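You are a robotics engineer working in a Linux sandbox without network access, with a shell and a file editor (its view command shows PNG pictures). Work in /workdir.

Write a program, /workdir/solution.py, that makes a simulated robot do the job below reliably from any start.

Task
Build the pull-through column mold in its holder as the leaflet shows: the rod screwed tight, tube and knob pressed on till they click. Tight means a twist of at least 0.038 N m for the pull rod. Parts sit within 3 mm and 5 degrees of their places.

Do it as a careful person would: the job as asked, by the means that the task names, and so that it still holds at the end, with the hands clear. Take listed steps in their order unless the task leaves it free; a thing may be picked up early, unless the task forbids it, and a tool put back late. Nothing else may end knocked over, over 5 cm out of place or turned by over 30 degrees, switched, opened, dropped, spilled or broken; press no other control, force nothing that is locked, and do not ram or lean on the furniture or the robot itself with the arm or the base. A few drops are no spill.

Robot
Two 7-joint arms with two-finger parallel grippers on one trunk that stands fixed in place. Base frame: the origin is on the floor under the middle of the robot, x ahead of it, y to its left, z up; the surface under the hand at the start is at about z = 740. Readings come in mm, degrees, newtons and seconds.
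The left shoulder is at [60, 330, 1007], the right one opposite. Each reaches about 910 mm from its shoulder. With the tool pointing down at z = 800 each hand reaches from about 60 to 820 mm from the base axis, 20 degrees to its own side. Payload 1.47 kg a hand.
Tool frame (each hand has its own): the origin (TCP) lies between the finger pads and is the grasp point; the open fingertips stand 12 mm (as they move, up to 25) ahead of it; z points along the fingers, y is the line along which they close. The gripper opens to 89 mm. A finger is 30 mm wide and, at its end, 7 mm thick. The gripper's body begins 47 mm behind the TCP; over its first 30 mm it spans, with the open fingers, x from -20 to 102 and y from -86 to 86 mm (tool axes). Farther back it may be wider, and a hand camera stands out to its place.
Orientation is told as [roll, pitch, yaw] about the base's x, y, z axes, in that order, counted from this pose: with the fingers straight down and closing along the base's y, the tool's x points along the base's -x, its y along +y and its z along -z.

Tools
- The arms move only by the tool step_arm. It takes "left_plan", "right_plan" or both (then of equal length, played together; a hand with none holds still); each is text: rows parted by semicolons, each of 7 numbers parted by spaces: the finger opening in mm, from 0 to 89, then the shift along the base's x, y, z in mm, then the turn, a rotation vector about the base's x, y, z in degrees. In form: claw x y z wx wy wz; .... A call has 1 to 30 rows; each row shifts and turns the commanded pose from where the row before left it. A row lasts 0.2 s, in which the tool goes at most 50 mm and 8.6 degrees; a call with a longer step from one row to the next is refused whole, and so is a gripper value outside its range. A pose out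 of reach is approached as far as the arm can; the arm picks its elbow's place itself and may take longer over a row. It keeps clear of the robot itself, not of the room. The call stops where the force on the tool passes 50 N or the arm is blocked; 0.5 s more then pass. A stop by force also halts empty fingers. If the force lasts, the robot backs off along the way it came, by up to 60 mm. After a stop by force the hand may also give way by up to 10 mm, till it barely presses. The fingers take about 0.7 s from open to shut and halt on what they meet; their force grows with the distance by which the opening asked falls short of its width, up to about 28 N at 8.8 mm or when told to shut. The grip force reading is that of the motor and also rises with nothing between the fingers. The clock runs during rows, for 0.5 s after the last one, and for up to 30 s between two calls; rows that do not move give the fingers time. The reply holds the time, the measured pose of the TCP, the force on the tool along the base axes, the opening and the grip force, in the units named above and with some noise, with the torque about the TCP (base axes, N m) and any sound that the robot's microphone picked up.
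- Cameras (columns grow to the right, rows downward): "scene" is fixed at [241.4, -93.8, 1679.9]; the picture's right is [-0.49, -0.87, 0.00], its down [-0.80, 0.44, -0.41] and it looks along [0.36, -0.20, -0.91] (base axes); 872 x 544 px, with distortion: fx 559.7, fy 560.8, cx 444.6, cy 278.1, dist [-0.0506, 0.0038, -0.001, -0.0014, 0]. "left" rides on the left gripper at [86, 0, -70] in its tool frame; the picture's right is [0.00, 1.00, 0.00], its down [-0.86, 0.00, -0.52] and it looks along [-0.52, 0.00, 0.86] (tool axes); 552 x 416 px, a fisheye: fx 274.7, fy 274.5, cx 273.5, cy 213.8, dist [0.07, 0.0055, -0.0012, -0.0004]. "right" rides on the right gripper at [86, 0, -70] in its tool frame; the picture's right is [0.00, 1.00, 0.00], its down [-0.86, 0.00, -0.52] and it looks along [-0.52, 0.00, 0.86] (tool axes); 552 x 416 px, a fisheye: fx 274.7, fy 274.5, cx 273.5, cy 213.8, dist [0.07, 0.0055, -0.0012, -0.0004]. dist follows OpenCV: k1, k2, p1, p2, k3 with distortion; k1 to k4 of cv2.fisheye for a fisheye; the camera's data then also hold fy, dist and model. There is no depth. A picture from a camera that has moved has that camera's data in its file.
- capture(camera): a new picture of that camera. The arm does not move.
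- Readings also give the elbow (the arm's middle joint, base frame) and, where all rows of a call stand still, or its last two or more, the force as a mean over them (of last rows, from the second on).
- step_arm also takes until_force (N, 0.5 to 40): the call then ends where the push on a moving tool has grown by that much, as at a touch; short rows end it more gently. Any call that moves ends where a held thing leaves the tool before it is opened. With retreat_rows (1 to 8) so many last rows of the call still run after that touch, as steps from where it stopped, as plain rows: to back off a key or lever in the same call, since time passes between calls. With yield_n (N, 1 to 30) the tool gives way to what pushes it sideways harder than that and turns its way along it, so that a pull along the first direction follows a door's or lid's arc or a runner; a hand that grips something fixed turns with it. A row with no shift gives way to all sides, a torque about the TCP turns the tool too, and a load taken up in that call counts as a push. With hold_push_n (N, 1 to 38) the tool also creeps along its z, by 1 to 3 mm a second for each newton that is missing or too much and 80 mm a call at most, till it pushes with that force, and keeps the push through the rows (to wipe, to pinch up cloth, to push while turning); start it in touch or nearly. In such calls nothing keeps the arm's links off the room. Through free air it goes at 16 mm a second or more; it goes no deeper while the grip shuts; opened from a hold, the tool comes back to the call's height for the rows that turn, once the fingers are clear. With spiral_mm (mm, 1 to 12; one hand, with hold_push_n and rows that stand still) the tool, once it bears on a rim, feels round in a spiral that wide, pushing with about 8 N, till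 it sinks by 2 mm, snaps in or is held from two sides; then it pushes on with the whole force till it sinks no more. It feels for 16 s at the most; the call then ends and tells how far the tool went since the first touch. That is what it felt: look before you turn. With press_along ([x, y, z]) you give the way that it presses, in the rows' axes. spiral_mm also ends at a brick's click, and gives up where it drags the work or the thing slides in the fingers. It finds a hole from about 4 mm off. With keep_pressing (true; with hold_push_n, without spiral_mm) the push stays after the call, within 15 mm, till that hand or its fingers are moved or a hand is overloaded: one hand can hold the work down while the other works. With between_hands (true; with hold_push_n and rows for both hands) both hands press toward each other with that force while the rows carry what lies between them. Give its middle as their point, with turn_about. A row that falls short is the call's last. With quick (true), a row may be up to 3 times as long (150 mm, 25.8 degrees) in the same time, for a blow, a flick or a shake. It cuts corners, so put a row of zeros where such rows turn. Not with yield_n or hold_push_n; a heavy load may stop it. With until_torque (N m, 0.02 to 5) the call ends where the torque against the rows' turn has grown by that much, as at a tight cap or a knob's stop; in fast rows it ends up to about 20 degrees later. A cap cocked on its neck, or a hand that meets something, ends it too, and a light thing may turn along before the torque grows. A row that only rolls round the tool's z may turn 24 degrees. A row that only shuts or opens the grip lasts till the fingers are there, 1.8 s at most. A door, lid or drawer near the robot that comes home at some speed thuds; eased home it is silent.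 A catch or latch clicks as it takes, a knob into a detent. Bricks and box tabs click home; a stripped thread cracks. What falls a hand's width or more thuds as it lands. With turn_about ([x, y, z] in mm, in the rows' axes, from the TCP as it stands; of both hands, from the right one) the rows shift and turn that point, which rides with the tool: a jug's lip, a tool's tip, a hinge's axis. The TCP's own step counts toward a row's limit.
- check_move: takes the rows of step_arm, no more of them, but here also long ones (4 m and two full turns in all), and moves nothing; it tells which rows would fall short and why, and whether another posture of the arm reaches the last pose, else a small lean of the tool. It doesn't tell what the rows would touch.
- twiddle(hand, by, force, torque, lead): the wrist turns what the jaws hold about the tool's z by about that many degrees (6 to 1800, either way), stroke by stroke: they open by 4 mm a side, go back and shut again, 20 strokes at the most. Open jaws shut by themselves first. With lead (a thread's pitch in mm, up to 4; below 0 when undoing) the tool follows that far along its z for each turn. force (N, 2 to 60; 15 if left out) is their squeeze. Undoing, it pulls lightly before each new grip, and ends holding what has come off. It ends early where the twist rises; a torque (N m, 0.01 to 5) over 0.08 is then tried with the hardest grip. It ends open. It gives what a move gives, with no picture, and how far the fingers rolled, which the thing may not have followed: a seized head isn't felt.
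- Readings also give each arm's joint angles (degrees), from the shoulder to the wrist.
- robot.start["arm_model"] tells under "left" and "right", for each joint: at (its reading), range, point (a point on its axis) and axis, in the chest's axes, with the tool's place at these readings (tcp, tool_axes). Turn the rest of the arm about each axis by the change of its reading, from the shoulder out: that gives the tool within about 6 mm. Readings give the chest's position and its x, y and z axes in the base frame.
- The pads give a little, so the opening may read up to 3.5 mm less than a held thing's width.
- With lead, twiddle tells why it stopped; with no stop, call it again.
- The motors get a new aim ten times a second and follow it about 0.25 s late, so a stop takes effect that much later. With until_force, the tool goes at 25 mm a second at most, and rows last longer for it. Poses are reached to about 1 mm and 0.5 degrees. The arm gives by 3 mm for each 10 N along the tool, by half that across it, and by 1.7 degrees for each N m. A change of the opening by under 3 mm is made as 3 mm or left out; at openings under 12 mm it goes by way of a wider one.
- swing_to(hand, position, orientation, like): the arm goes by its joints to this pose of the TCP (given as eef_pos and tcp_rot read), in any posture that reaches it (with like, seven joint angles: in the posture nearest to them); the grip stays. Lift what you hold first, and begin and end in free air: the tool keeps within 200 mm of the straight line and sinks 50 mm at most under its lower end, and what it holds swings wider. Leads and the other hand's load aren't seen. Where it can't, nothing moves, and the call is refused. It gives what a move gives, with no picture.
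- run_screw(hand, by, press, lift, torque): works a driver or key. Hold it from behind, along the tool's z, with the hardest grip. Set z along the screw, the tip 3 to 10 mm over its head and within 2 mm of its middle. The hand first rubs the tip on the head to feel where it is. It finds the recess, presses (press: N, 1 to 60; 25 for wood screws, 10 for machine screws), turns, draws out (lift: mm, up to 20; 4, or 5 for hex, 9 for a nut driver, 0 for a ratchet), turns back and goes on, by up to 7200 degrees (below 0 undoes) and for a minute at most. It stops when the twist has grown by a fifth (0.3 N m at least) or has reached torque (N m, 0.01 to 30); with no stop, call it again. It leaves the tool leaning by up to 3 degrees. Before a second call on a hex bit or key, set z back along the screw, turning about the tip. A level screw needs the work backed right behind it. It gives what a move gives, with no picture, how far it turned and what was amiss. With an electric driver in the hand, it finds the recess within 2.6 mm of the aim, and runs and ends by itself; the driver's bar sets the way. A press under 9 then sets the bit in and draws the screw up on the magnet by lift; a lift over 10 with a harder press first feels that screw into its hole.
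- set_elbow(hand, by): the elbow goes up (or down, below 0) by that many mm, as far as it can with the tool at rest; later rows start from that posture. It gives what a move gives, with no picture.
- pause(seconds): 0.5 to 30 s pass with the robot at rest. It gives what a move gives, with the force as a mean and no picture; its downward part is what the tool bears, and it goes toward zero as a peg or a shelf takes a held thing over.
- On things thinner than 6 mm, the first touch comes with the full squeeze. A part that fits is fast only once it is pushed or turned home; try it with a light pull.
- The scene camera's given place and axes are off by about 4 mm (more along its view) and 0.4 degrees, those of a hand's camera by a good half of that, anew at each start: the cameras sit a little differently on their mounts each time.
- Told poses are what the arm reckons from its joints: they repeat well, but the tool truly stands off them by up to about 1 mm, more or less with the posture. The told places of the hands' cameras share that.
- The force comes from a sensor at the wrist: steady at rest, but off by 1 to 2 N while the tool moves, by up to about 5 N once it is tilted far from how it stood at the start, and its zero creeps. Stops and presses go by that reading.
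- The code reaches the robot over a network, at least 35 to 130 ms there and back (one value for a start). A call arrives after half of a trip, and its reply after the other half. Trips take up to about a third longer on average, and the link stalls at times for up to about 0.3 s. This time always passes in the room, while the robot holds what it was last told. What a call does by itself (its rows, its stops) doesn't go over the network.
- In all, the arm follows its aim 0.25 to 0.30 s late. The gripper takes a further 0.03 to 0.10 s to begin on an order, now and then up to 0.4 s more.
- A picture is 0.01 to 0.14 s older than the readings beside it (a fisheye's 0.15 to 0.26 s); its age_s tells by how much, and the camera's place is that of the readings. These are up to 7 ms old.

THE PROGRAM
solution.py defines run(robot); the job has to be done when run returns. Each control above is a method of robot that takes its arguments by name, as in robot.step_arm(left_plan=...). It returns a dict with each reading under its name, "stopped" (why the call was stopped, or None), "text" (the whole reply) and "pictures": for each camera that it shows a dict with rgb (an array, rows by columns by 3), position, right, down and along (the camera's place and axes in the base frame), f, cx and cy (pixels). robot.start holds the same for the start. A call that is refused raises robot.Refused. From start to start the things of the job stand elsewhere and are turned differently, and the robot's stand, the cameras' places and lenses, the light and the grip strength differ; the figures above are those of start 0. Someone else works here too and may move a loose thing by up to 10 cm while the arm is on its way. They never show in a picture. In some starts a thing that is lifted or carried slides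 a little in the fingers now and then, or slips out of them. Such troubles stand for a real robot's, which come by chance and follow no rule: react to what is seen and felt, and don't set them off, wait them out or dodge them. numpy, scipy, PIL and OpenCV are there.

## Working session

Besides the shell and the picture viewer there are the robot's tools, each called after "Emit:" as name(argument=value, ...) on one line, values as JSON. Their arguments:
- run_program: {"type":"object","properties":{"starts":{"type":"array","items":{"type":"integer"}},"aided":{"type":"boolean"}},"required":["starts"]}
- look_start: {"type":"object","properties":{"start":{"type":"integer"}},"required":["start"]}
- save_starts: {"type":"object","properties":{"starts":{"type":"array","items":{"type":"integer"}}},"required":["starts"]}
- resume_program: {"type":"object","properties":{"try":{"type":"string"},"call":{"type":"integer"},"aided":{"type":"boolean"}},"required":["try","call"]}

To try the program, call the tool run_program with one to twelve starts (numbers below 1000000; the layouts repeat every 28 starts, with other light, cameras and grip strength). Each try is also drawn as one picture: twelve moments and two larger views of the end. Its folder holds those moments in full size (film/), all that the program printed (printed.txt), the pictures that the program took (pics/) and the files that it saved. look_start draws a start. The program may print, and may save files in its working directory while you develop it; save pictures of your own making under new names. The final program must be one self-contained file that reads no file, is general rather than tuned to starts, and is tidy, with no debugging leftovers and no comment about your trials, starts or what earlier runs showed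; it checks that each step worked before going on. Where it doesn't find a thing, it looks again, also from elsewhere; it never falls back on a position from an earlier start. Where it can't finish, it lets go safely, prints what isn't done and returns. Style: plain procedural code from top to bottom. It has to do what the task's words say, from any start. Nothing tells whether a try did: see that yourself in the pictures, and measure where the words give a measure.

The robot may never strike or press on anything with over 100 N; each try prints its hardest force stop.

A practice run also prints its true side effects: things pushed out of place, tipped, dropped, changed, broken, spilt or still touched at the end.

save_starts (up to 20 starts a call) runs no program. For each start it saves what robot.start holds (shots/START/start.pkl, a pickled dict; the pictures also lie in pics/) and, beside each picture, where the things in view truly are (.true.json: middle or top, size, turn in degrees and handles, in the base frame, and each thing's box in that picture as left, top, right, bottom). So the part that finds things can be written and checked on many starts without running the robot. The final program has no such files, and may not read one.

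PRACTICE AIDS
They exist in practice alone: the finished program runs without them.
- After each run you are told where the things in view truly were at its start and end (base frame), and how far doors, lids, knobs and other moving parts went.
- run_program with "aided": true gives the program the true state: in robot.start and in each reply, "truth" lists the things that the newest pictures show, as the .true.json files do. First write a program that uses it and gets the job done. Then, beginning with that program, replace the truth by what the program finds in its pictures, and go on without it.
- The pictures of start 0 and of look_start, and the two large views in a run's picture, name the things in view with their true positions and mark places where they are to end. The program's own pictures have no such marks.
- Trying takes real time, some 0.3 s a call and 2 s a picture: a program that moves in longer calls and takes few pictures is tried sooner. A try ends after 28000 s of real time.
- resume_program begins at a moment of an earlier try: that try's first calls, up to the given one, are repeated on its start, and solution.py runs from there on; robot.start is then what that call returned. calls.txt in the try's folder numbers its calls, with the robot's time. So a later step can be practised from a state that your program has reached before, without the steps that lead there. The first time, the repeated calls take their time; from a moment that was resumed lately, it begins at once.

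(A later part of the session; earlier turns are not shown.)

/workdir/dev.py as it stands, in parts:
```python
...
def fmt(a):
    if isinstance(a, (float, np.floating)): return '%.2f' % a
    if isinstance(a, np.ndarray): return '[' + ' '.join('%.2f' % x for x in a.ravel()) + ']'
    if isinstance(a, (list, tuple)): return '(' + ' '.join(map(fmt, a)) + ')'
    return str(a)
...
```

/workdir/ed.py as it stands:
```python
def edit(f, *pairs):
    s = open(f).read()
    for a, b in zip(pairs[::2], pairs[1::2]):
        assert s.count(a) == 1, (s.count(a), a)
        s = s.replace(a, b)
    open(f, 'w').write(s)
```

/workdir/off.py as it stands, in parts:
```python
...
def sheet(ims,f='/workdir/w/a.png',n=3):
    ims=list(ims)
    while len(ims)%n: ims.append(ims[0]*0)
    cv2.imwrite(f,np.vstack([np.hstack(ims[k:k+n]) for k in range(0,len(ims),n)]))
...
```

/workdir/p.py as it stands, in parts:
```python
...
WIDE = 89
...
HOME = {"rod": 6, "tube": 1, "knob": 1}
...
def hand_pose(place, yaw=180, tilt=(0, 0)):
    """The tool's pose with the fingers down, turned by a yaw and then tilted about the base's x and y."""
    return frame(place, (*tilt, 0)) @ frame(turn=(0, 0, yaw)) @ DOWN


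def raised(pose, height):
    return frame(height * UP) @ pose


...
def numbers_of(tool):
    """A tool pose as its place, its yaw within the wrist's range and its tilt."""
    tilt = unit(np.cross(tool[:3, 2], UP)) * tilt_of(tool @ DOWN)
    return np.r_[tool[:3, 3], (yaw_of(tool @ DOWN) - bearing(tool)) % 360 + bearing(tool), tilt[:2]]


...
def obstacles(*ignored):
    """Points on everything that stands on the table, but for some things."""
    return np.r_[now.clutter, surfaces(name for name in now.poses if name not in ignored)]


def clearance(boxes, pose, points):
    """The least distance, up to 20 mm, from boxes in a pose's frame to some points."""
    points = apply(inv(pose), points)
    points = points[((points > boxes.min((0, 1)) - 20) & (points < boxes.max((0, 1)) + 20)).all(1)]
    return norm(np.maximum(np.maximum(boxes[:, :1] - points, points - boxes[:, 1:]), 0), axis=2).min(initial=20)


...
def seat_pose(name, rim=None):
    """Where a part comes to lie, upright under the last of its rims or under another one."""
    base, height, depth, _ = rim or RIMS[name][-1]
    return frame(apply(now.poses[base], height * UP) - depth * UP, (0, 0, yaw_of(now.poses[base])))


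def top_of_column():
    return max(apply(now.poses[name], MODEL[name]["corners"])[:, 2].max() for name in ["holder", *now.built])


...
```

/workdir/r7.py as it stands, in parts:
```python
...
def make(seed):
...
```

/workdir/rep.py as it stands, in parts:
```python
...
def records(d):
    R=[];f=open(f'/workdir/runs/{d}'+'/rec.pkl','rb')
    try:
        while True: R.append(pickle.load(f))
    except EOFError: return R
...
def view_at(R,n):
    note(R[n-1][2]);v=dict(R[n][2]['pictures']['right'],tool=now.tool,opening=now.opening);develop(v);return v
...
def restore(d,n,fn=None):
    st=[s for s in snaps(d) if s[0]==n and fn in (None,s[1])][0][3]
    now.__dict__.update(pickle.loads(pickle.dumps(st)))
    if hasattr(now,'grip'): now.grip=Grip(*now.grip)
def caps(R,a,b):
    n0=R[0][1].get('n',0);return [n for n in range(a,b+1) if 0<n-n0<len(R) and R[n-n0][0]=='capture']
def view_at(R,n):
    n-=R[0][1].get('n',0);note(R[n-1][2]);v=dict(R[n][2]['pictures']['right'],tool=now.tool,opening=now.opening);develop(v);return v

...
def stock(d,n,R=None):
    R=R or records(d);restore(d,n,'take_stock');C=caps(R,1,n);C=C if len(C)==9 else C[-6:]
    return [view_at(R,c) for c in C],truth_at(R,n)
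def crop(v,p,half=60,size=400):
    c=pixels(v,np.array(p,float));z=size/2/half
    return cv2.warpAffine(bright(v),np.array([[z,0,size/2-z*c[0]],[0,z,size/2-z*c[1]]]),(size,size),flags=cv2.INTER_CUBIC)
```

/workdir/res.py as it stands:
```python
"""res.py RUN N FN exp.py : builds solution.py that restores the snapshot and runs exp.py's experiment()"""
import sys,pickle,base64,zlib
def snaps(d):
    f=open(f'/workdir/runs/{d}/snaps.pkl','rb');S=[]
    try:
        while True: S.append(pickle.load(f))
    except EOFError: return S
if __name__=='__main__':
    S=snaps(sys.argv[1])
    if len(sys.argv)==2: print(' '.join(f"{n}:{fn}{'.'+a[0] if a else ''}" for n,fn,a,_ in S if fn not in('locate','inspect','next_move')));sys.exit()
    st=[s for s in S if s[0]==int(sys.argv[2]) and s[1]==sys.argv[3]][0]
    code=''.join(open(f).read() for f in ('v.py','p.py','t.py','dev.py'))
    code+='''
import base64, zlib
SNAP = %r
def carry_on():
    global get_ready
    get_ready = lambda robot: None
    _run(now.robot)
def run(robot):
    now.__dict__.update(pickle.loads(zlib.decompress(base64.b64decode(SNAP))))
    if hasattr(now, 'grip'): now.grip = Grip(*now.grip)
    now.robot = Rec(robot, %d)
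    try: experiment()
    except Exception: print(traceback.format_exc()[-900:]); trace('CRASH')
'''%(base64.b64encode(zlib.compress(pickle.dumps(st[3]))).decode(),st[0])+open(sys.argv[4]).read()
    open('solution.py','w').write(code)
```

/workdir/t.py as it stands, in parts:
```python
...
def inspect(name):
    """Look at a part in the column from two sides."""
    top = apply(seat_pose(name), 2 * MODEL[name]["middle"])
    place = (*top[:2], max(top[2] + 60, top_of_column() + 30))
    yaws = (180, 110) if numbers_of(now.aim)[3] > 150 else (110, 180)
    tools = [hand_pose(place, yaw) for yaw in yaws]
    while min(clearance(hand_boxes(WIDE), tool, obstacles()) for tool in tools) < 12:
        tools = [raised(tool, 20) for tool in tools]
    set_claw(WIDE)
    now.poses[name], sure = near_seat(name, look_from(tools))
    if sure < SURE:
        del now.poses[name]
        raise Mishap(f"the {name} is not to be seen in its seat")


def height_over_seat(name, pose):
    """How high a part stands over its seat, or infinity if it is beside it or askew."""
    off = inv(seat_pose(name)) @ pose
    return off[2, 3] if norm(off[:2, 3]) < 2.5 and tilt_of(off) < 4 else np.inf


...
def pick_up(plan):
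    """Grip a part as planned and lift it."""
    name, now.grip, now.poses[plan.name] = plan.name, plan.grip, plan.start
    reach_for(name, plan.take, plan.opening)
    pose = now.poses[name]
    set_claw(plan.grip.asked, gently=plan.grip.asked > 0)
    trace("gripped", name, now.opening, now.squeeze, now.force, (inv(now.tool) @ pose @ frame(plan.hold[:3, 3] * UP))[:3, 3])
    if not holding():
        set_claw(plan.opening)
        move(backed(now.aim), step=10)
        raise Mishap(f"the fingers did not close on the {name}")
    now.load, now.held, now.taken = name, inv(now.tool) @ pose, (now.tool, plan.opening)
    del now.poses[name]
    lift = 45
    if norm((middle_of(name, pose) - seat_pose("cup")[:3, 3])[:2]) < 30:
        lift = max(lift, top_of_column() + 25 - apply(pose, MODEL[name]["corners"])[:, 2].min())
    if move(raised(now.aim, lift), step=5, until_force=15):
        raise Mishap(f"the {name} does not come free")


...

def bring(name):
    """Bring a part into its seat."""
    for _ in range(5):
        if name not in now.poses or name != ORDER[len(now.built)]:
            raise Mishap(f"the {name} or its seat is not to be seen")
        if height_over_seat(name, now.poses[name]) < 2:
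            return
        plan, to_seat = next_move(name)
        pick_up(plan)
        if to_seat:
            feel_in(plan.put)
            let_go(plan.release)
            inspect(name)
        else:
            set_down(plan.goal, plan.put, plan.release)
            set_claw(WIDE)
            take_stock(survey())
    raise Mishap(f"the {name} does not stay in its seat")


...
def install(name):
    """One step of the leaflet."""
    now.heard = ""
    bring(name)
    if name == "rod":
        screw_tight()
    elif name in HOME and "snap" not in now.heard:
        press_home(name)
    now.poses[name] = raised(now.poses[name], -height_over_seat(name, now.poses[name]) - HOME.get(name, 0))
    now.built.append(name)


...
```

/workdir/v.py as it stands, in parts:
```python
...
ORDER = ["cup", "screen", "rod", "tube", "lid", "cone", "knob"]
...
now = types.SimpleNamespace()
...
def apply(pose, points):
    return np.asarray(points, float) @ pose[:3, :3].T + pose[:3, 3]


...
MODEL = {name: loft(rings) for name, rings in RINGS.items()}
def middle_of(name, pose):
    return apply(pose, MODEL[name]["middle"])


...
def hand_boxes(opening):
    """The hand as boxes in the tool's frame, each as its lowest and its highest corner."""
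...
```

```bash
cd /workdir && grep -v " route \| feel \| line \|slid\| rim \| press" runs/031_start52/log.txt | grep "cone\|MISHAP\|HEARD\|holder" | cut -c1-190; cat > r14.py <<'EOF'
from rep import *
d='031_start52';R=records(d);ims=[]
restore(d,[s[0] for s in snaps(d) if s[1]=='inspect' and s[2]==['screen']][0],'inspect')
P=seat_pose('screen')
for n in caps(R,140,156):
    v=view_at(R,n);ims.append(crop(v,middle_of('screen',P),60,380))
V,_=stock(d,180,R)
ims.append(crop(V[1],(600,-380,760),70,380))
ims+= [crop(V[k],(610,-390,760),60,380) for k in (0,2,3,4,5)]
sheet(ims,n=5)
EOF
python r14.py
```

```text
31 holder [588.24 -278.16 738.86] -0.03
31 stock cone (1.98) ([569.51 -280.47 770.86] 0.00 3.60)
60 plan cone 0.97 ([569.51 -280.47 795.48 258.60 -0.00 0.00] 65.40 [492.00 -580.00 785.48 180.00 0.00 -0.00] 65.40 [0.00 0.00 46.62])
63 locate cone [0.29 1.66 -0.02] [0.17 0.12 -0.02] 0.12 -0.86 [-0.07]
63 MISHAP the cone is no longer where it was
83 stock cone (0.68) ([620.34 -379.54 760.86] 0.00 8.81)
83 stock cone (0.67 1.43) ([630.21 -377.95 771.32] 141.07 -167.70)
118 stock cone (0.71) ([610.03 -383.35 755.91] 62.00 15.47)
118 stock cone (0.72 1.29) ([621.05 -371.82 771.84] 141.03 -115.00)
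159 MISHAP the fingers met something on their way to the screen
180 stock cone (0.63) ([613.24 -396.16 755.91] 62.00 80.69)
180 stock cone (0.70 0) ([626.29 -381.57 755.91] 62.00 177.56)
226 MISHAP the tube is no longer where it was
246 stock cone (0.56) ([610.73 -379.98 763.05] 59.82 6.69)
246 stock cone (0.56 1.35) ([620.32 -371.74 771.02] 140.82 -101.58)
295 HEARD snap
333 plan cone inf None
333 plan cone inf None
333 plan cone inf None
333 plan cone inf None
333 plan cone 7.74 ([608.04 -386.14 775.09 239.74 36.55 -40.25] 65.40 [513.21 -116.00 775.23 180.00 0.00 28.00] 65.40 [-17.62 0.00 30.00])
333 plan cone 1.88 ([491.42 -116.00 769.09 180.00 -0.00 -47.00] 65.40 [590.38 -278.13 900.21 179.91 0.02 15.00] 65.40 [-1.97 0.00 46.36])
336 locate cone [-0.36 -1.54 0.22] [0.32 -0.07 0.52] 0.64 0.95 [0.80]
340 gripped cone 49.90 8.60 [0.30 0.00 0.10] [-0.41 0.23 16.53]
344 load cone [0.36 -0.28 0.11] [0.00 -0.03 0.03] 0.56
368 near_seat cone [-0.12 -0.33 12.56] [0.72 -0.77 0.00] (0.14 0.17 0.15) -0.56 [0.02]
368 stock cone (1.62 1.51 0.49) ([512.56 -113.59 755.91] 62.00 175.54)
368 plan cone 1.83 ([492.04 -111.99 769.09 175.54 -3.65 -46.86] 65.40 [590.38 -278.13 900.21 179.91 0.02 15.00] 65.40 [-1.97 0.00 46.36])
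371 locate cone [0.53 0.47 0.18] [0.11 1.10 1.25] 0.69 1.49 [0.82]
375 gripped cone 49.70 10.20 [0.30 0.40 0.60] [-2.76 0.34 -0.03]
379 load cone [0.46 -0.03 -0.22] [-0.06 0.05 0.01] 0.48
392 load cone [0.38 -0.10 -0.25] [-0.04 0.05 0.01] 0.53
397 load cone [0.30 -0.08 -0.27] [-0.03 0.08 0.01] 0.59
409 load cone [0.33 -0.03 -0.26] [-0.00 0.12 -0.00] 0.61
417 load cone [0.05 -0.04 -0.13] [-0.03 0.07 0.01] 0.57
417 seated cone -0.24 [0.80 0.60 -0.20]
426 near_seat cone [-0.71 1.01 0.66] [0.60 0.58 -0.02] (0.81 0.33 0.17) 1.86 [0.83]
461 HEARD snap
```

View /workdir/w/a.png

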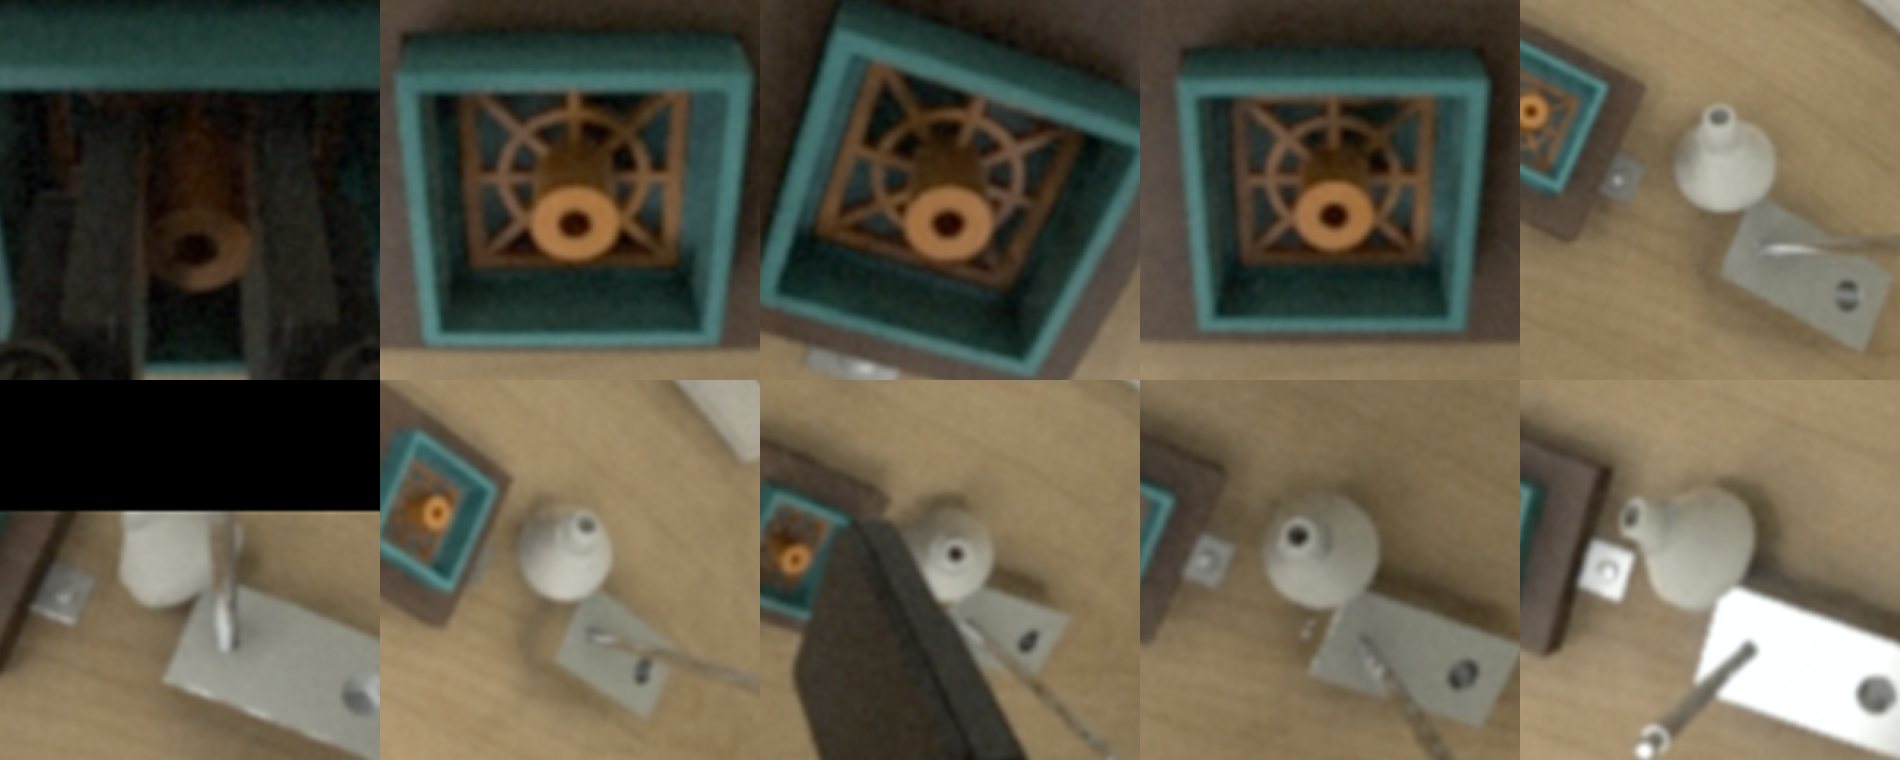

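```bash
cd /workdir && cat > w/ed2.py <<'EOF'
import sys; sys.path.insert(0, '/workdir')
from ed import edit
edit('t.py',
'''    """Look at a part in the column from two sides."""''', '''    """Look at a part in the column from three sides."""''',
'''    yaws = (180, 110) if numbers_of(now.aim)[3] > 150 else (110, 180)
''', '''    yaws = (245, 180, 115) if numbers_of(now.aim)[3] > 180 else (115, 180, 245)
''',
'''    return off[2, 3] if norm(off[:2, 3]) < 2.5 and''', '''    return off[2, 3] if norm(middle_of(name, off)[:2]) < 2.5 and''',
'''    name, now.grip, now.poses[plan.name] = plan.name, plan.grip, plan.start
''', '''    name, now.grip, now.heard = plan.name, plan.grip, ""
    now.poses[name] = plan.start
''',
'''    now.heard = ""
    bring(name)
''', '''    bring(name)
''')
EOF
python w/ed2.py && ./mk.sh v.py p.py t.py dev.py && cp solution.py w/sol_032.py && cat > r15.py <<'EOF'
from r7 import *
for s in range(28):
    make(s);out=[]
    for name in ORDER:
        now.poses[name]=raised(seat_pose(name),-HOME.get(name,0))
        top = apply(seat_pose(name), 2 * MODEL[name]["middle"])
        place = (*top[:2], max(top[2] + 60, top_of_column() + 30))
        tools=[hand_pose(place,y) for y in (115,180,245)]
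        k=0
        while min(clearance(hand_boxes(WIDE), tool, obstacles()) for tool in tools) < 12: tools=[raised(t,20) for t in tools];k+=1
        out.append((k,max(map(strain,tools))));now.built.append(name)
    if max(o[0] for o in out)>0 or max(o[1] for o in out)>.7: print(s,fmt(out))
EOF
python r15.py
```

```text
27 ((1 0.50) (1 0.50) (0 0.50) (0 0.50) (0 0.50) (0 0.50) (0 0.50))
```

Emit:
run_program(starts=[55,56,57,58,59,60,61,62,63,64,65,66])

```text
start 55: the program ran to its end; ended at 702 s after 344 calls; force stops 0; side effects: none; picture: runs/032_start55/film.png
truly, at the start (base frame, mm): foot cup middle [443.0, -238.0, 752.0], turned 150.0 degrees; pattern screen middle [685.0, -180.0, 750.0], turned -13.0 degrees; guide lid middle [728.0, -294.0, 748.0], turned 8.0 degrees; pouring cone middle [504.0, -335.0, 762.0], turned 26.0 degrees; pull rod middle [665.0, -364.0, 821.0], turned 75.0 degrees; square tube middle [390.0, -132.0, 765.0], turned 28.0 degrees; pull knob middle [408.0, -371.0, 751.0], turned -145.0 degrees; rosemary scent bottle middle [498.0, 395.0, 788.0], turned -87.0 degrees; spearmint scent bottle middle [588.0, 415.0, 788.0], turned -86.0 degrees; notched rail middle [473.0, 605.0, 750.0], turned -90.0 degrees; notched rail middle [525.0, 605.0, 750.0], turned -90.0 degrees; eucalyptus scent bottle middle [683.0, 385.0, 788.0], turned -96.0 degrees; dripper middle [483.0, 180.0, 752.0], turned 90.0 degrees; parts block middle [657.0, -395.0, 755.0], turned -105.0 degrees; light slat middle [498.0, 728.0, 749.0], turned 0.0 degrees; dripper middle [483.0, 120.0, 752.0], turned 90.0 degrees
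truly, at the end (base frame, mm): foot cup middle [588.0, -280.0, 762.0], turned -180.0 degrees; pattern screen middle [588.0, -280.0, 765.0], turned 1.0 degrees; guide lid middle [588.0, -280.0, 861.0], turned 0.0 degrees; pouring cone middle [589.0, -279.0, 877.0], turned 25.0 degrees; pull rod middle [588.0, -280.0, 843.0], turned 76.0 degrees; square tube middle [588.0, -280.0, 809.0], turned -90.0 degrees; pull knob middle [588.0, -280.0, 921.0], turned -151.0 degrees; rosemary scent bottle middle [498.0, 395.0, 788.0], turned -87.0 degrees; spearmint scent bottle middle [588.0, 415.0, 788.0], turned -86.0 degrees; parts block middle [656.0, -395.0, 755.0], turned -104.0 degrees; dripper middle [483.0, 180.0, 752.0], turned 90.0 degrees; notched rail middle [473.0, 605.0, 750.0], turned -90.0 degrees; eucalyptus scent bottle middle [683.0, 385.0, 788.0], turned -96.0 degrees; notched rail middle [525.0, 605.0, 750.0], turned -90.0 degrees; dripper middle [483.0, 120.0, 752.0], turned 90.0 degrees
The column mold is built.

start 56: the program ran to its end; ended at 896 s after 449 calls; force stops 0; side effects: none; picture: runs/032_start56/film.png
truly, at the start (base frame, mm): foot cup middle [464.0, -239.0, 752.0], turned 70.0 degrees; pattern screen middle [739.0, -302.0, 750.0], turned 38.0 degrees; guide lid middle [616.0, -412.0, 748.0], turned 88.0 degrees; pouring cone middle [472.0, -429.0, 762.0], turned 146.0 degrees; pull rod middle [716.0, -413.0, 821.0], turned 72.0 degrees; square tube middle [669.0, -52.0, 765.0], turned -28.0 degrees; pull knob middle [706.0, -185.0, 751.0], turned 46.0 degrees; dripper middle [533.0, 60.0, 752.0], turned 90.0 degrees; bottle cap middle [593.0, 30.0, 755.0], turned 90.0 degrees; dripper middle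 [533.0, 120.0, 752.0], turned 90.0 degrees; dripper middle [533.0, 180.0, 752.0], turned 90.0 degrees; bottle cap middle [658.0, 30.0, 755.0], turned 90.0 degrees
truly, at the end (base frame, mm): foot cup middle [639.0, -279.0, 762.0], turned 90.0 degrees; guide lid middle [639.0, -279.0, 861.0], turned 90.0 degrees; pouring cone middle [639.0, -279.0, 877.0], turned 157.0 degrees; pull rod middle [639.0, -279.0, 843.0], turned 73.0 degrees; square tube middle [639.0, -279.0, 809.0], turned 90.0 degrees; pull knob middle [639.0, -279.0, 921.0], turned 40.0 degrees; rosemary scent bottle middle [548.0, 395.0, 788.0], turned -87.0 degrees; spearmint scent bottle middle [638.0, 415.0, 788.0], turned -86.0 degrees; dripper middle [533.0, 180.0, 752.0], turned 90.0 degrees; parts block middle [705.0, -443.0, 755.0], turned -108.0 degrees; notched rail middle [523.0, 605.0, 750.0], turned -90.0 degrees
Mishap: the fingers did not close on the cup.
Mishap: the cup is no longer where it was.
Mishap: the cup has slipped from the fingers.
Mishap: the tube has slipped from the fingers.
The column mold is built.

start 57: the program ran to its end; ended at 716 s after 342 calls; force stops 0; side effects: none; picture: runs/032_start57/film.png
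truly, at the start (base frame, mm): foot cup middle [592.0, -152.0, 752.0], turned -55.0 degrees; pattern screen middle [441.0, -313.0, 750.0], turned -174.0 degrees; guide lid middle [472.0, -178.0, 748.0], turned -34.0 degrees; pouring cone middle [598.0, -539.0, 757.0], turned 33.0 degrees; pull rod middle [562.0, -404.0, 821.0], turned 91.0 degrees; square tube middle [354.0, -157.0, 765.0], turned 95.0 degrees; pull knob middle [618.0, -591.0, 751.0], turned 30.0 degrees; dripper middle [483.0, 60.0, 752.0], turned 90.0 degrees; bottle cap middle [543.0, 30.0, 755.0], turned 90.0 degrees; dripper middle [483.0, 120.0, 752.0], turned 90.0 degrees; parts block middle [563.0, -436.0, 755.0], turned -89.0 degrees; bottle cap middle [608.0, 30.0, 755.0], turned 90.0 degrees; dripper middle [483.0, 180.0, 752.0], turned 90.0 degrees; bottle cap middle [673.0, 30.0, 755.0], turned 90.0 degrees
truly, at the end (base frame, mm): foot cup middle [588.0, -280.0, 762.0], turned -90.0 degrees; pattern screen middle [589.0, -280.0, 765.0], turned -180.0 degrees; guide lid middle [588.0, -280.0, 861.0], turned 0.0 degrees; pouring cone middle [589.0, -280.0, 877.0], turned 73.0 degrees; pull rod middle [589.0, -280.0, 843.0], turned 95.0 degrees; square tube middle [588.0, -280.0, 809.0], turned -90.0 degrees; pull knob middle [589.0, -280.0, 921.0], turned 36.0 degrees; rosemary scent bottle middle [498.0, 395.0, 788.0], turned -87.0 degrees; parts block middle [563.0, -436.0, 755.0], turned -89.0 degrees; spearmint scent bottle middle [588.0, 415.0, 788.0], turned -86.0 degrees; dripper middle [483.0, 180.0, 752.0], turned 90.0 degrees; notched rail middle [473.0, 605.0, 750.0], turned -90.0 degrees; eucalyptus scent bottle middle [683.0, 385.0, 788.0], turned -96.0 degrees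; notched rail middle [525.0, 605.0, 750.0], turned -90.0 degrees; dripper middle [483.0, 120.0, 752.0], turned 90.0 degrees
The column mold is built.

start 58: the program ran to its end; ended at 663 s after 326 calls; force stops 0; side effects: none; picture: runs/032_start58/film.png
truly, at the start (base frame, mm): foot cup middle [556.0, -433.0, 752.0], turned 57.0 degrees; pattern screen middle [774.0, -230.0, 750.0], turned -15.0 degrees; guide lid middle [485.0, -186.0, 748.0], turned -128.0 degrees; pouring cone middle [758.0, -521.0, 762.0], turned 165.0 degrees; pull rod middle [646.0, -408.0, 821.0], turned 103.0 degrees; square tube middle [529.0, -305.0, 765.0], turned 63.0 degrees; pull knob middle [543.0, -549.0, 751.0], turned -177.0 degrees; dripper middle [533.0, 60.0, 752.0], turned 90.0 degrees; parts block middle [654.0, -440.0, 755.0], turned -77.0 degrees; bottle cap middle [593.0, 30.0, 755.0], turned 90.0 degrees; dripper middle [533.0, 120.0, 752.0], turned 90.0 degrees; bottle cap middle [658.0, 30.0, 755.0], turned 90.0 degrees; dripper middle [533.0, 180.0, 752.0], turned 90.0 degrees; bottle cap middle [723.0, 30.0, 755.0], turned 90.0 degrees
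truly, at the end (base frame, mm): foot cup middle [638.0, -280.0, 762.0], turned 90.0 degrees; pattern screen middle [639.0, -280.0, 765.0], turned 91.0 degrees; guide lid middle [638.0, -280.0, 861.0], turned -90.0 degrees; pouring cone middle [639.0, -279.0, 877.0], turned 164.0 degrees; pull rod middle [639.0, -280.0, 843.0], turned 104.0 degrees; square tube middle [638.0, -280.0, 809.0], turned 90.0 degrees; pull knob middle [639.0, -280.0, 921.0], turned -175.0 degrees; rosemary scent bottle middle [548.0, 395.0, 788.0], turned -87.0 degrees; parts block middle [654.0, -440.0, 755.0], turned -76.0 degrees; spearmint scent bottle middle [638.0, 415.0, 788.0], turned -86.0 degrees; dripper middle [533.0, 180.0, 752.0], turned 90.0 degrees; notched rail middle [523.0, 605.0, 750.0], turned -90.0 degrees
The column mold is built.

start 59: the program ran to its end; ended at 794 s after 414 calls; force stops 0; side effects: none; picture: runs/032_start59/film.png
truly, at the start (base frame, mm): foot cup middle [586.0, -159.0, 752.0], turned -99.0 degrees; pattern screen middle [488.0, -151.0, 750.0], turned 146.0 degrees; guide lid middle [593.0, -569.0, 748.0], turned 114.0 degrees; pouring cone middle [518.0, -368.0, 762.0], turned -21.0 degrees; pull rod middle [647.0, -398.0, 821.0], turned 83.0 degrees; square tube middle [648.0, -57.0, 765.0], turned 2.0 degrees; pull knob middle [555.0, -92.0, 751.0], turned -101.0 degrees; bottle cap middle [543.0, 30.0, 755.0], turned 90.0 degrees; dripper middle [483.0, 60.0, 752.0], turned 90.0 degrees; dripper middle [483.0, 120.0, 752.0], turned 90.0 degrees; bottle cap middle [608.0, 30.0, 755.0], turned 90.0 degrees; dripper middle [483.0, 180.0, 752.0], turned 90.0 degrees; bottle cap middle [673.0, 30.0, 755.0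], turned 90.0 degrees; parts block middle [643.0, -430.0, 755.0], turned -97.0 degrees
truly, at the end (base frame, mm): foot cup middle [588.0, -280.0, 762.0], turned 180.0 degrees; pattern screen middle [588.0, -280.0, 765.0], turned 180.0 degrees; guide lid middle [588.0, -280.0, 861.0], turned 89.0 degrees; pouring cone middle [589.0, -280.0, 877.0], turned -20.0 degrees; pull rod middle [588.0, -280.0, 843.0], turned 82.0 degrees; square tube middle [588.0, -280.0, 809.0], turned 90.0 degrees; pull knob middle [588.0, -280.0, 921.0], turned -107.0 degrees; rosemary scent bottle middle [498.0, 395.0, 788.0], turned -87.0 degrees; spearmint scent bottle middle [588.0, 415.0, 788.0], turned -86.0 degrees; parts block middle [643.0, -430.0, 755.0], turned -97.0 degrees; dripper middle [483.0, 180.0, 752.0], turned 90.0 degrees; notched rail middle [473.0, 605.0, 750.0], turned -90.0 degrees; eucalyptus scent bottle middle [683.0, 385.0, 788.0], turned -96.0 degrees; notched rail middle [525.0, 605.0, 750.0], turned -90.0 degrees; dripper middle [483.0, 120.0, 752.0], turned 90.0 degrees
Mishap: the fingers did not close on the cup.
The column mold is built.

start 60: the program ran to its end; ended at 762 s after 358 calls; force stops 0; side effects: none; picture: runs/032_start60/film.png
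truly, at the start (base frame, mm): foot cup middle [715.0, -187.0, 752.0], turned -12.0 degrees; pattern screen middle [726.0, -27.0, 750.0], turned 162.0 degrees; guide lid middle [563.0, -478.0, 748.0], turned -96.0 degrees; pouring cone middle [581.0, -527.0, 762.0], turned -101.0 degrees; pull rod middle [749.0, -322.0, 821.0], turned 116.0 degrees; square tube middle [510.0, -340.0, 765.0], turned -23.0 degrees; pull knob middle [417.0, -416.0, 751.0], turned -46.0 degrees; rosemary scent bottle middle [548.0, 395.0, 788.0], turned -87.0 degrees; spearmint scent bottle middle [638.0, 415.0, 788.0], turned -86.0 degrees; notched rail middle [523.0, 605.0, 750.0], turned -90.0 degrees; notched rail middle [575.0, 605.0, 750.0], turned -90.0 degrees; eucalyptus scent bottle middle [733.0, 385.0, 788.0], turned -96.0 degrees; dripper middle [533.0, 180.0, 752.0], turned 90.0 degrees; light slat middle [548.0, 728.0, 749.0], turned 0.0 degrees; dripper middle [533.0, 120.0, 752.0], turned 90.0 degrees
truly, at the end (base frame, mm): foot cup middle [639.0, -279.0, 762.0], turned 0.0 degrees; pattern screen middle [639.0, -279.0, 765.0], turned -179.0 degrees; guide lid middle [638.0, -279.0, 861.0], turned 0.0 degrees; pouring cone middle [639.0, -280.0, 877.0], turned -95.0 degrees; pull rod middle [639.0, -279.0, 843.0], turned 116.0 degrees; square tube middle [639.0, -279.0, 809.0], turned 90.0 degrees; pull knob middle [639.0, -279.0, 921.0], turned -50.0 degrees; rosemary scent bottle middle [548.0, 395.0, 788.0], turned -87.0 degrees; spearmint scent bottle middle [638.0, 415.0, 788.0], turned -86.0 degrees; dripper middle [533.0, 180.0, 752.0], turned 90.0 degrees; notched rail middle [523.0, 605.0, 750.0], turned -90.0 degrees
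Mishap: the cup has slipped from the fingers.
The column mold is built.

start 61: the program ran to its end; ended at 809 s after 395 calls; force stops 0; side effects: none; picture: runs/032_start61/film.png
truly, at the start (base frame, mm): foot cup middle [436.0, -177.0, 752.0], turned 53.0 degrees; pattern screen middle [676.0, -215.0, 750.0], turned -73.0 degrees; guide lid middle [532.0, -121.0, 748.0], turned -26.0 degrees; pouring cone middle [696.0, -411.0, 762.0], turned 36.0 degrees; pull rod middle [620.0, -412.0, 821.0], turned 90.0 degrees; square tube middle [678.0, -71.0, 765.0], turned 148.0 degrees; pull knob middle [487.0, -308.0, 751.0], turned -175.0 degrees; dripper middle [483.0, 60.0, 752.0], turned 90.0 degrees; bottle cap middle [543.0, 30.0, 755.0], turned 90.0 degrees; dripper middle [483.0, 120.0, 752.0], turned 90.0 degrees; bottle cap middle [608.0, 30.0, 755.0], turned 90.0 degrees; dripper middle [483.0, 180.0, 752.0], turned 90.0 degrees; bottle cap middle [673.0, 30.0, 755.0], turned 90.0 degrees; parts block middle [620.0, -444.0, 755.0], turned -90.0 degrees
truly, at the end (base frame, mm): foot cup middle [588.0, -280.0, 762.0], turned 90.0 degrees; pattern screen middle [588.0, -280.0, 765.0], turned -90.0 degrees; guide lid middle [588.0, -280.0, 861.0], turned 0.0 degrees; pouring cone middle [588.0, -280.0, 877.0], turned 62.0 degrees; pull rod middle [588.0, -280.0, 843.0], turned 84.0 degrees; square tube middle [588.0, -280.0, 809.0], turned 89.0 degrees; pull knob middle [588.0, -280.0, 921.0], turned -162.0 degrees; rosemary scent bottle middle [498.0, 395.0, 788.0], turned -87.0 degrees; parts block middle [619.0, -445.0, 755.0], turned -90.0 degrees; spearmint scent bottle middle [588.0, 415.0, 788.0], turned -86.0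 degrees; dripper middle [483.0, 180.0, 752.0], turned 90.0 degrees; notched rail middle [473.0, 605.0, 750.0], turned -90.0 degrees; eucalyptus scent bottle middle [683.0, 385.0, 788.0], turned -96.0 degrees; notched rail middle [525.0, 605.0, 750.0], turned -90.0 degrees; dripper middle [483.0, 120.0, 752.0], turned 90.0 degrees
Mishap: the cup has slipped from the fingers.
Mishap: the fingers met something on their way to the cup.
Mishap: the cup has slipped from the fingers.
The column mold is built.

start 62: the program ran to its end; ended at 730 s after 342 calls; force stops 0; side effects: none; picture: runs/032_start62/film.png
truly, at the start (base frame, mm): foot cup middle [671.0, -443.0, 752.0], turned -120.0 degrees; pattern screen middle [428.0, -331.0, 750.0], turned -29.0 degrees; guide lid middle [594.0, -89.0, 748.0], turned -45.0 degrees; pouring cone middle [506.0, -295.0, 762.0], turned 34.0 degrees; pull rod middle [567.0, -441.0, 821.0], turned 87.0 degrees; square tube middle [404.0, -163.0, 765.0], turned 175.0 degrees; pull knob middle [548.0, -182.0, 751.0], turned -41.0 degrees; bottle cap middle [543.0, 30.0, 755.0], turned 90.0 degrees; dripper middle [483.0, 60.0, 752.0], turned 90.0 degrees; bottle cap middle [608.0, 30.0, 755.0], turned 90.0 degrees; dripper middle [483.0, 120.0, 752.0], turned 90.0 degrees; bottle cap middle [673.0, 30.0, 755.0], turned 90.0 degrees; dripper middle [483.0, 180.0, 752.0], turned 90.0 degrees; parts block middle [566.0, -473.0, 755.0], turned -93.0 degrees
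truly, at the end (base frame, mm): foot cup middle [589.0, -280.0, 762.0], turned -90.0 degrees; pattern screen middle [589.0, -280.0, 765.0], turned 1.0 degrees; guide lid middle [588.0, -280.0, 861.0], turned -90.0 degrees; pouring cone middle [589.0, -280.0, 877.0], turned 49.0 degrees; pull rod middle [589.0, -280.0, 843.0], turned 88.0 degrees; square tube middle [589.0, -280.0, 809.0], turned -90.0 degrees; pull knob middle [589.0, -280.0, 921.0], turned -38.0 degrees; rosemary scent bottle middle [498.0, 395.0, 788.0], turned -87.0 degrees; parts block middle [566.0, -473.0, 755.0], turned -93.0 degrees; spearmint scent bottle middle [588.0, 415.0, 788.0], turned -86.0 degrees; dripper middle [483.0, 180.0, 752.0], turned 90.0 degrees; notched rail middle [473.0, 605.0, 750.0], turned -90.0 degrees; eucalyptus scent bottle middle [683.0, 385.0, 788.0], turned -96.0 degrees; notched rail middle [525.0, 605.0, 750.0], turned -90.0 degrees; dripper middle [483.0, 120.0, 752.0], turned 90.0 degrees
Mishap: the cup does not come free.
Mishap: the cup has slipped from the fingers.
The column mold is built.

start 63: the program ran to its end; ended at 681 s after 328 calls; force stops 0; side effects: none; picture: runs/032_start63/film.png
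truly, at the start (base frame, mm): foot cup middle [518.0, -194.0, 752.0], turned 170.0 degrees; pattern screen middle [550.0, -80.0, 750.0], turned 1.0 degrees; guide lid middle [435.0, -532.0, 748.0], turned 171.0 degrees; pouring cone middle [414.0, -349.0, 762.0], turned 46.0 degrees; pull rod middle [652.0, -501.0, 821.0], turned 67.0 degrees; square tube middle [697.0, -297.0, 765.0], turned -38.0 degrees; pull knob middle [620.0, -435.0, 751.0], turned 88.0 degrees; dripper middle [483.0, 10.0, 752.0], turned 90.0 degrees; parts block middle [640.0, -531.0, 755.0], turned -113.0 degrees; bottle cap middle [543.0, -20.0, 755.0], turned 90.0 degrees; dripper middle [483.0, 70.0, 752.0], turned 90.0 degrees; dripper middle [483.0, 130.0, 752.0], turned 90.0 degrees; bottle cap middle [608.0, -20.0, 755.0], turned 90.0 degrees; bottle cap middle [673.0, -20.0, 755.0], turned 90.0 degrees
truly, at the end (base frame, mm): foot cup middle [589.0, -329.0, 762.0], turned -180.0 degrees; pattern screen middle [589.0, -329.0, 765.0], turned -89.0 degrees; guide lid middle [588.0, -329.0, 861.0], turned -180.0 degrees; pouring cone middle [589.0, -330.0, 877.0], turned 51.0 degrees; pull rod middle [589.0, -329.0, 843.0], turned 69.0 degrees; square tube middle [589.0, -329.0, 809.0], turned 90.0 degrees; pull knob middle [589.0, -329.0, 921.0], turned 111.0 degrees; rosemary scent bottle middle [498.0, 345.0, 788.0], turned -87.0 degrees; spearmint scent bottle middle [588.0, 365.0, 788.0], turned -86.0 degrees; parts block middle [639.0, -531.0, 755.0], turned -113.0 degrees; notched rail middle [473.0, 555.0, 750.0], turned -90.0 degrees; notched rail middle [525.0, 555.0, 750.0], turned -90.0 degrees; dripper middle [483.0, 130.0, 752.0], turned 90.0 degrees; eucalyptus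 scent bottle middle [683.0, 335.0, 788.0], turned -96.0 degrees
The column mold is built.

start 64: the program ran to its end; ended at 806 s after 386 calls; force stops 0; side effects: none; picture: runs/032_start64/film.png
truly, at the start (base frame, mm): foot cup middle [337.0, -264.0, 752.0], turned 161.0 degrees; pattern screen middle [371.0, -377.0, 750.0], turned -104.0 degrees; guide lid middle [383.0, -512.0, 748.0], turned 68.0 degrees; pouring cone middle [716.0, -144.0, 762.0], turned 153.0 degrees; pull rod middle [529.0, -490.0, 821.0], turned 82.0 degrees; square tube middle [714.0, -232.0, 765.0], turned -116.0 degrees; pull knob middle [730.0, -338.0, 751.0], turned 163.0 degrees; rosemary scent bottle middle [498.0, 345.0, 788.0], turned -87.0 degrees; spearmint scent bottle middle [588.0, 365.0, 788.0], turned -86.0 degrees; parts block middle [525.0, -522.0, 755.0], turned -98.0 degrees; notched rail middle [473.0, 555.0, 750.0], turned -90.0 degrees; notched rail middle [525.0, 555.0, 750.0], turned -90.0 degrees; eucalyptus scent bottle middle [683.0, 335.0, 788.0], turned -96.0 degrees; light slat middle [498.0, 678.0, 749.0], turned 0.0 degrees; dripper middle [483.0, 130.0, 752.0], turned 90.0 degrees; light slat middle [498.0, 726.0, 749.0], turned 0.0 degrees
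truly, at the end (base frame, mm): foot cup middle [589.0, -330.0, 762.0], turned 90.0 degrees; guide lid middle [588.0, -330.0, 861.0], turned 90.0 degrees; pouring cone middle [588.0, -330.0, 877.0], turned 119.0 degrees; pull rod middle [589.0, -330.0, 843.0], turned 81.0 degrees; square tube middle [589.0, -330.0, 809.0], turned -90.0 degrees; pull knob middle [589.0, -330.0, 921.0], turned -140.0 degrees; rosemary scent bottle middle [498.0, 345.0, 788.0], turned -87.0 degrees; parts block middle [525.0, -522.0, 755.0], turned -98.0 degrees; spearmint scent bottle middle [588.0, 365.0, 788.0], turned -86.0 degrees; notched rail middle [473.0, 555.0, 750.0], turned -90.0 degrees; notched rail middle [525.0, 555.0, 750.0], turned -90.0 degrees; dripper middle [483.0, 130.0, 752.0], turned 90.0 degrees; eucalyptus scent bottle middle [683.0, 335.0, 788.0], turned -96.0 degrees
Mishap: the cup has slipped from the fingers.
Mishap: the fingers did not close on the cup.
The column mold is built.

start 65: the program ran to its end; ended at 760 s after 366 calls; force stops 0; side effects: none; picture: runs/032_start65/film.png
truly, at the start (base frame, mm): foot cup middle [607.0, -89.0, 752.0], turned -47.0 degrees; pattern screen middle [738.0, -340.0, 750.0], turned 170.0 degrees; guide lid middle [501.0, -413.0, 748.0], turned 111.0 degrees; pouring cone middle [759.0, -471.0, 762.0], turned 173.0 degrees; pull rod middle [678.0, -423.0, 821.0], turned 114.0 degrees; square tube middle [739.0, -113.0, 765.0], turned -59.0 degrees; pull knob middle [486.0, -346.0, 751.0], turned -74.0 degrees; bottle cap middle [593.0, 30.0, 755.0], turned 90.0 degrees; dripper middle [533.0, 60.0, 752.0], turned 90.0 degrees; bottle cap middle [658.0, 30.0, 755.0], turned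 90.0 degrees; dripper middle [533.0, 120.0, 752.0], turned 90.0 degrees; dripper middle [533.0, 180.0, 752.0], turned 90.0 degrees; bottle cap middle [723.0, 30.0, 755.0], turned 90.0 degrees; parts block middle [692.0, -452.0, 755.0], turned -66.0 degrees
truly, at the end (base frame, mm): foot cup middle [639.0, -280.0, 762.0], turned -90.0 degrees; pattern screen middle [639.0, -280.0, 765.0], turned 91.0 degrees; guide lid middle [638.0, -280.0, 861.0], turned 180.0 degrees; pouring cone middle [639.0, -280.0, 877.0], turned 168.0 degrees; pull rod middle [639.0, -280.0, 843.0], turned 115.0 degrees; square tube middle [639.0, -280.0, 809.0], turned 90.0 degrees; pull knob middle [639.0, -280.0, 921.0], turned -82.0 degrees; rosemary scent bottle middle [548.0, 395.0, 788.0], turned -87.0 degrees; spearmint scent bottle middle [638.0, 415.0, 788.0], turned -86.0 degrees; parts block middle [692.0, -452.0, 755.0], turned -66.0 degrees; dripper middle [533.0, 180.0, 752.0], turned 90.0 degrees; notched rail middle [523.0, 605.0, 750.0], turned -90.0 degrees
Mishap: the cup has slipped from the fingers.
The column mold is built.

start 66: the program ran to its end; ended at 725 s after 341 calls; force stops 0; side effects: none; picture: runs/032_start66/film.png
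truly, at the start (base frame, mm): foot cup middle [447.0, -356.0, 752.0], turned -102.0 degrees; pattern screen middle [429.0, -167.0, 750.0], turned 172.0 degrees; guide lid middle [687.0, -263.0, 748.0], turned -142.0 degrees; pouring cone middle [662.0, -653.0, 762.0], turned 127.0 degrees; pull rod middle [662.0, -487.0, 821.0], turned 75.0 degrees; square tube middle [563.0, -197.0, 765.0], turned 98.0 degrees; pull knob middle [365.0, -530.0, 751.0], turned 88.0 degrees; dripper middle [483.0, -40.0, 752.0], turned 90.0 degrees; dripper middle [483.0, 20.0, 752.0], turned 90.0 degrees; bottle cap middle [543.0, -70.0, 755.0], turned 90.0 degrees; dripper middle [483.0, 80.0, 752.0], turned 90.0 degrees; bottle cap middle [608.0, -70.0, 755.0], turned 90.0 degrees; bottle cap middle [673.0, -70.0, 755.0], turned 90.0 degrees
truly, at the end (base frame, mm): foot cup middle [589.0, -380.0, 762.0], turned -90.0 degrees; pattern screen middle [589.0, -380.0, 765.0], turned -179.0 degrees; guide lid middle [588.0, -380.0, 861.0], turned -180.0 degrees; pouring cone middle [589.0, -380.0, 877.0], turned 130.0 degrees; pull rod middle [589.0, -380.0, 843.0], turned 75.0 degrees; square tube middle [589.0, -380.0, 809.0], turned -90.0 degrees; pull knob middle [589.0, -380.0, 921.0], turned 85.0 degrees; rosemary scent bottle middle [498.0, 295.0, 788.0], turned -87.0 degrees; notched rail middle [473.0, 505.0, 750.0], turned -90.0 degrees; spearmint scent bottle middle [588.0, 315.0, 788.0], turned -86.0 degrees; notched rail middle [525.0, 505.0, 750.0], turned -90.0 degrees; parts block middle [653.0, -518.0, 755.0], turned -105.0 degrees; light slat middle [498.0, 628.0, 749.0], turned 0.0 degrees
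The column mold is built.
```

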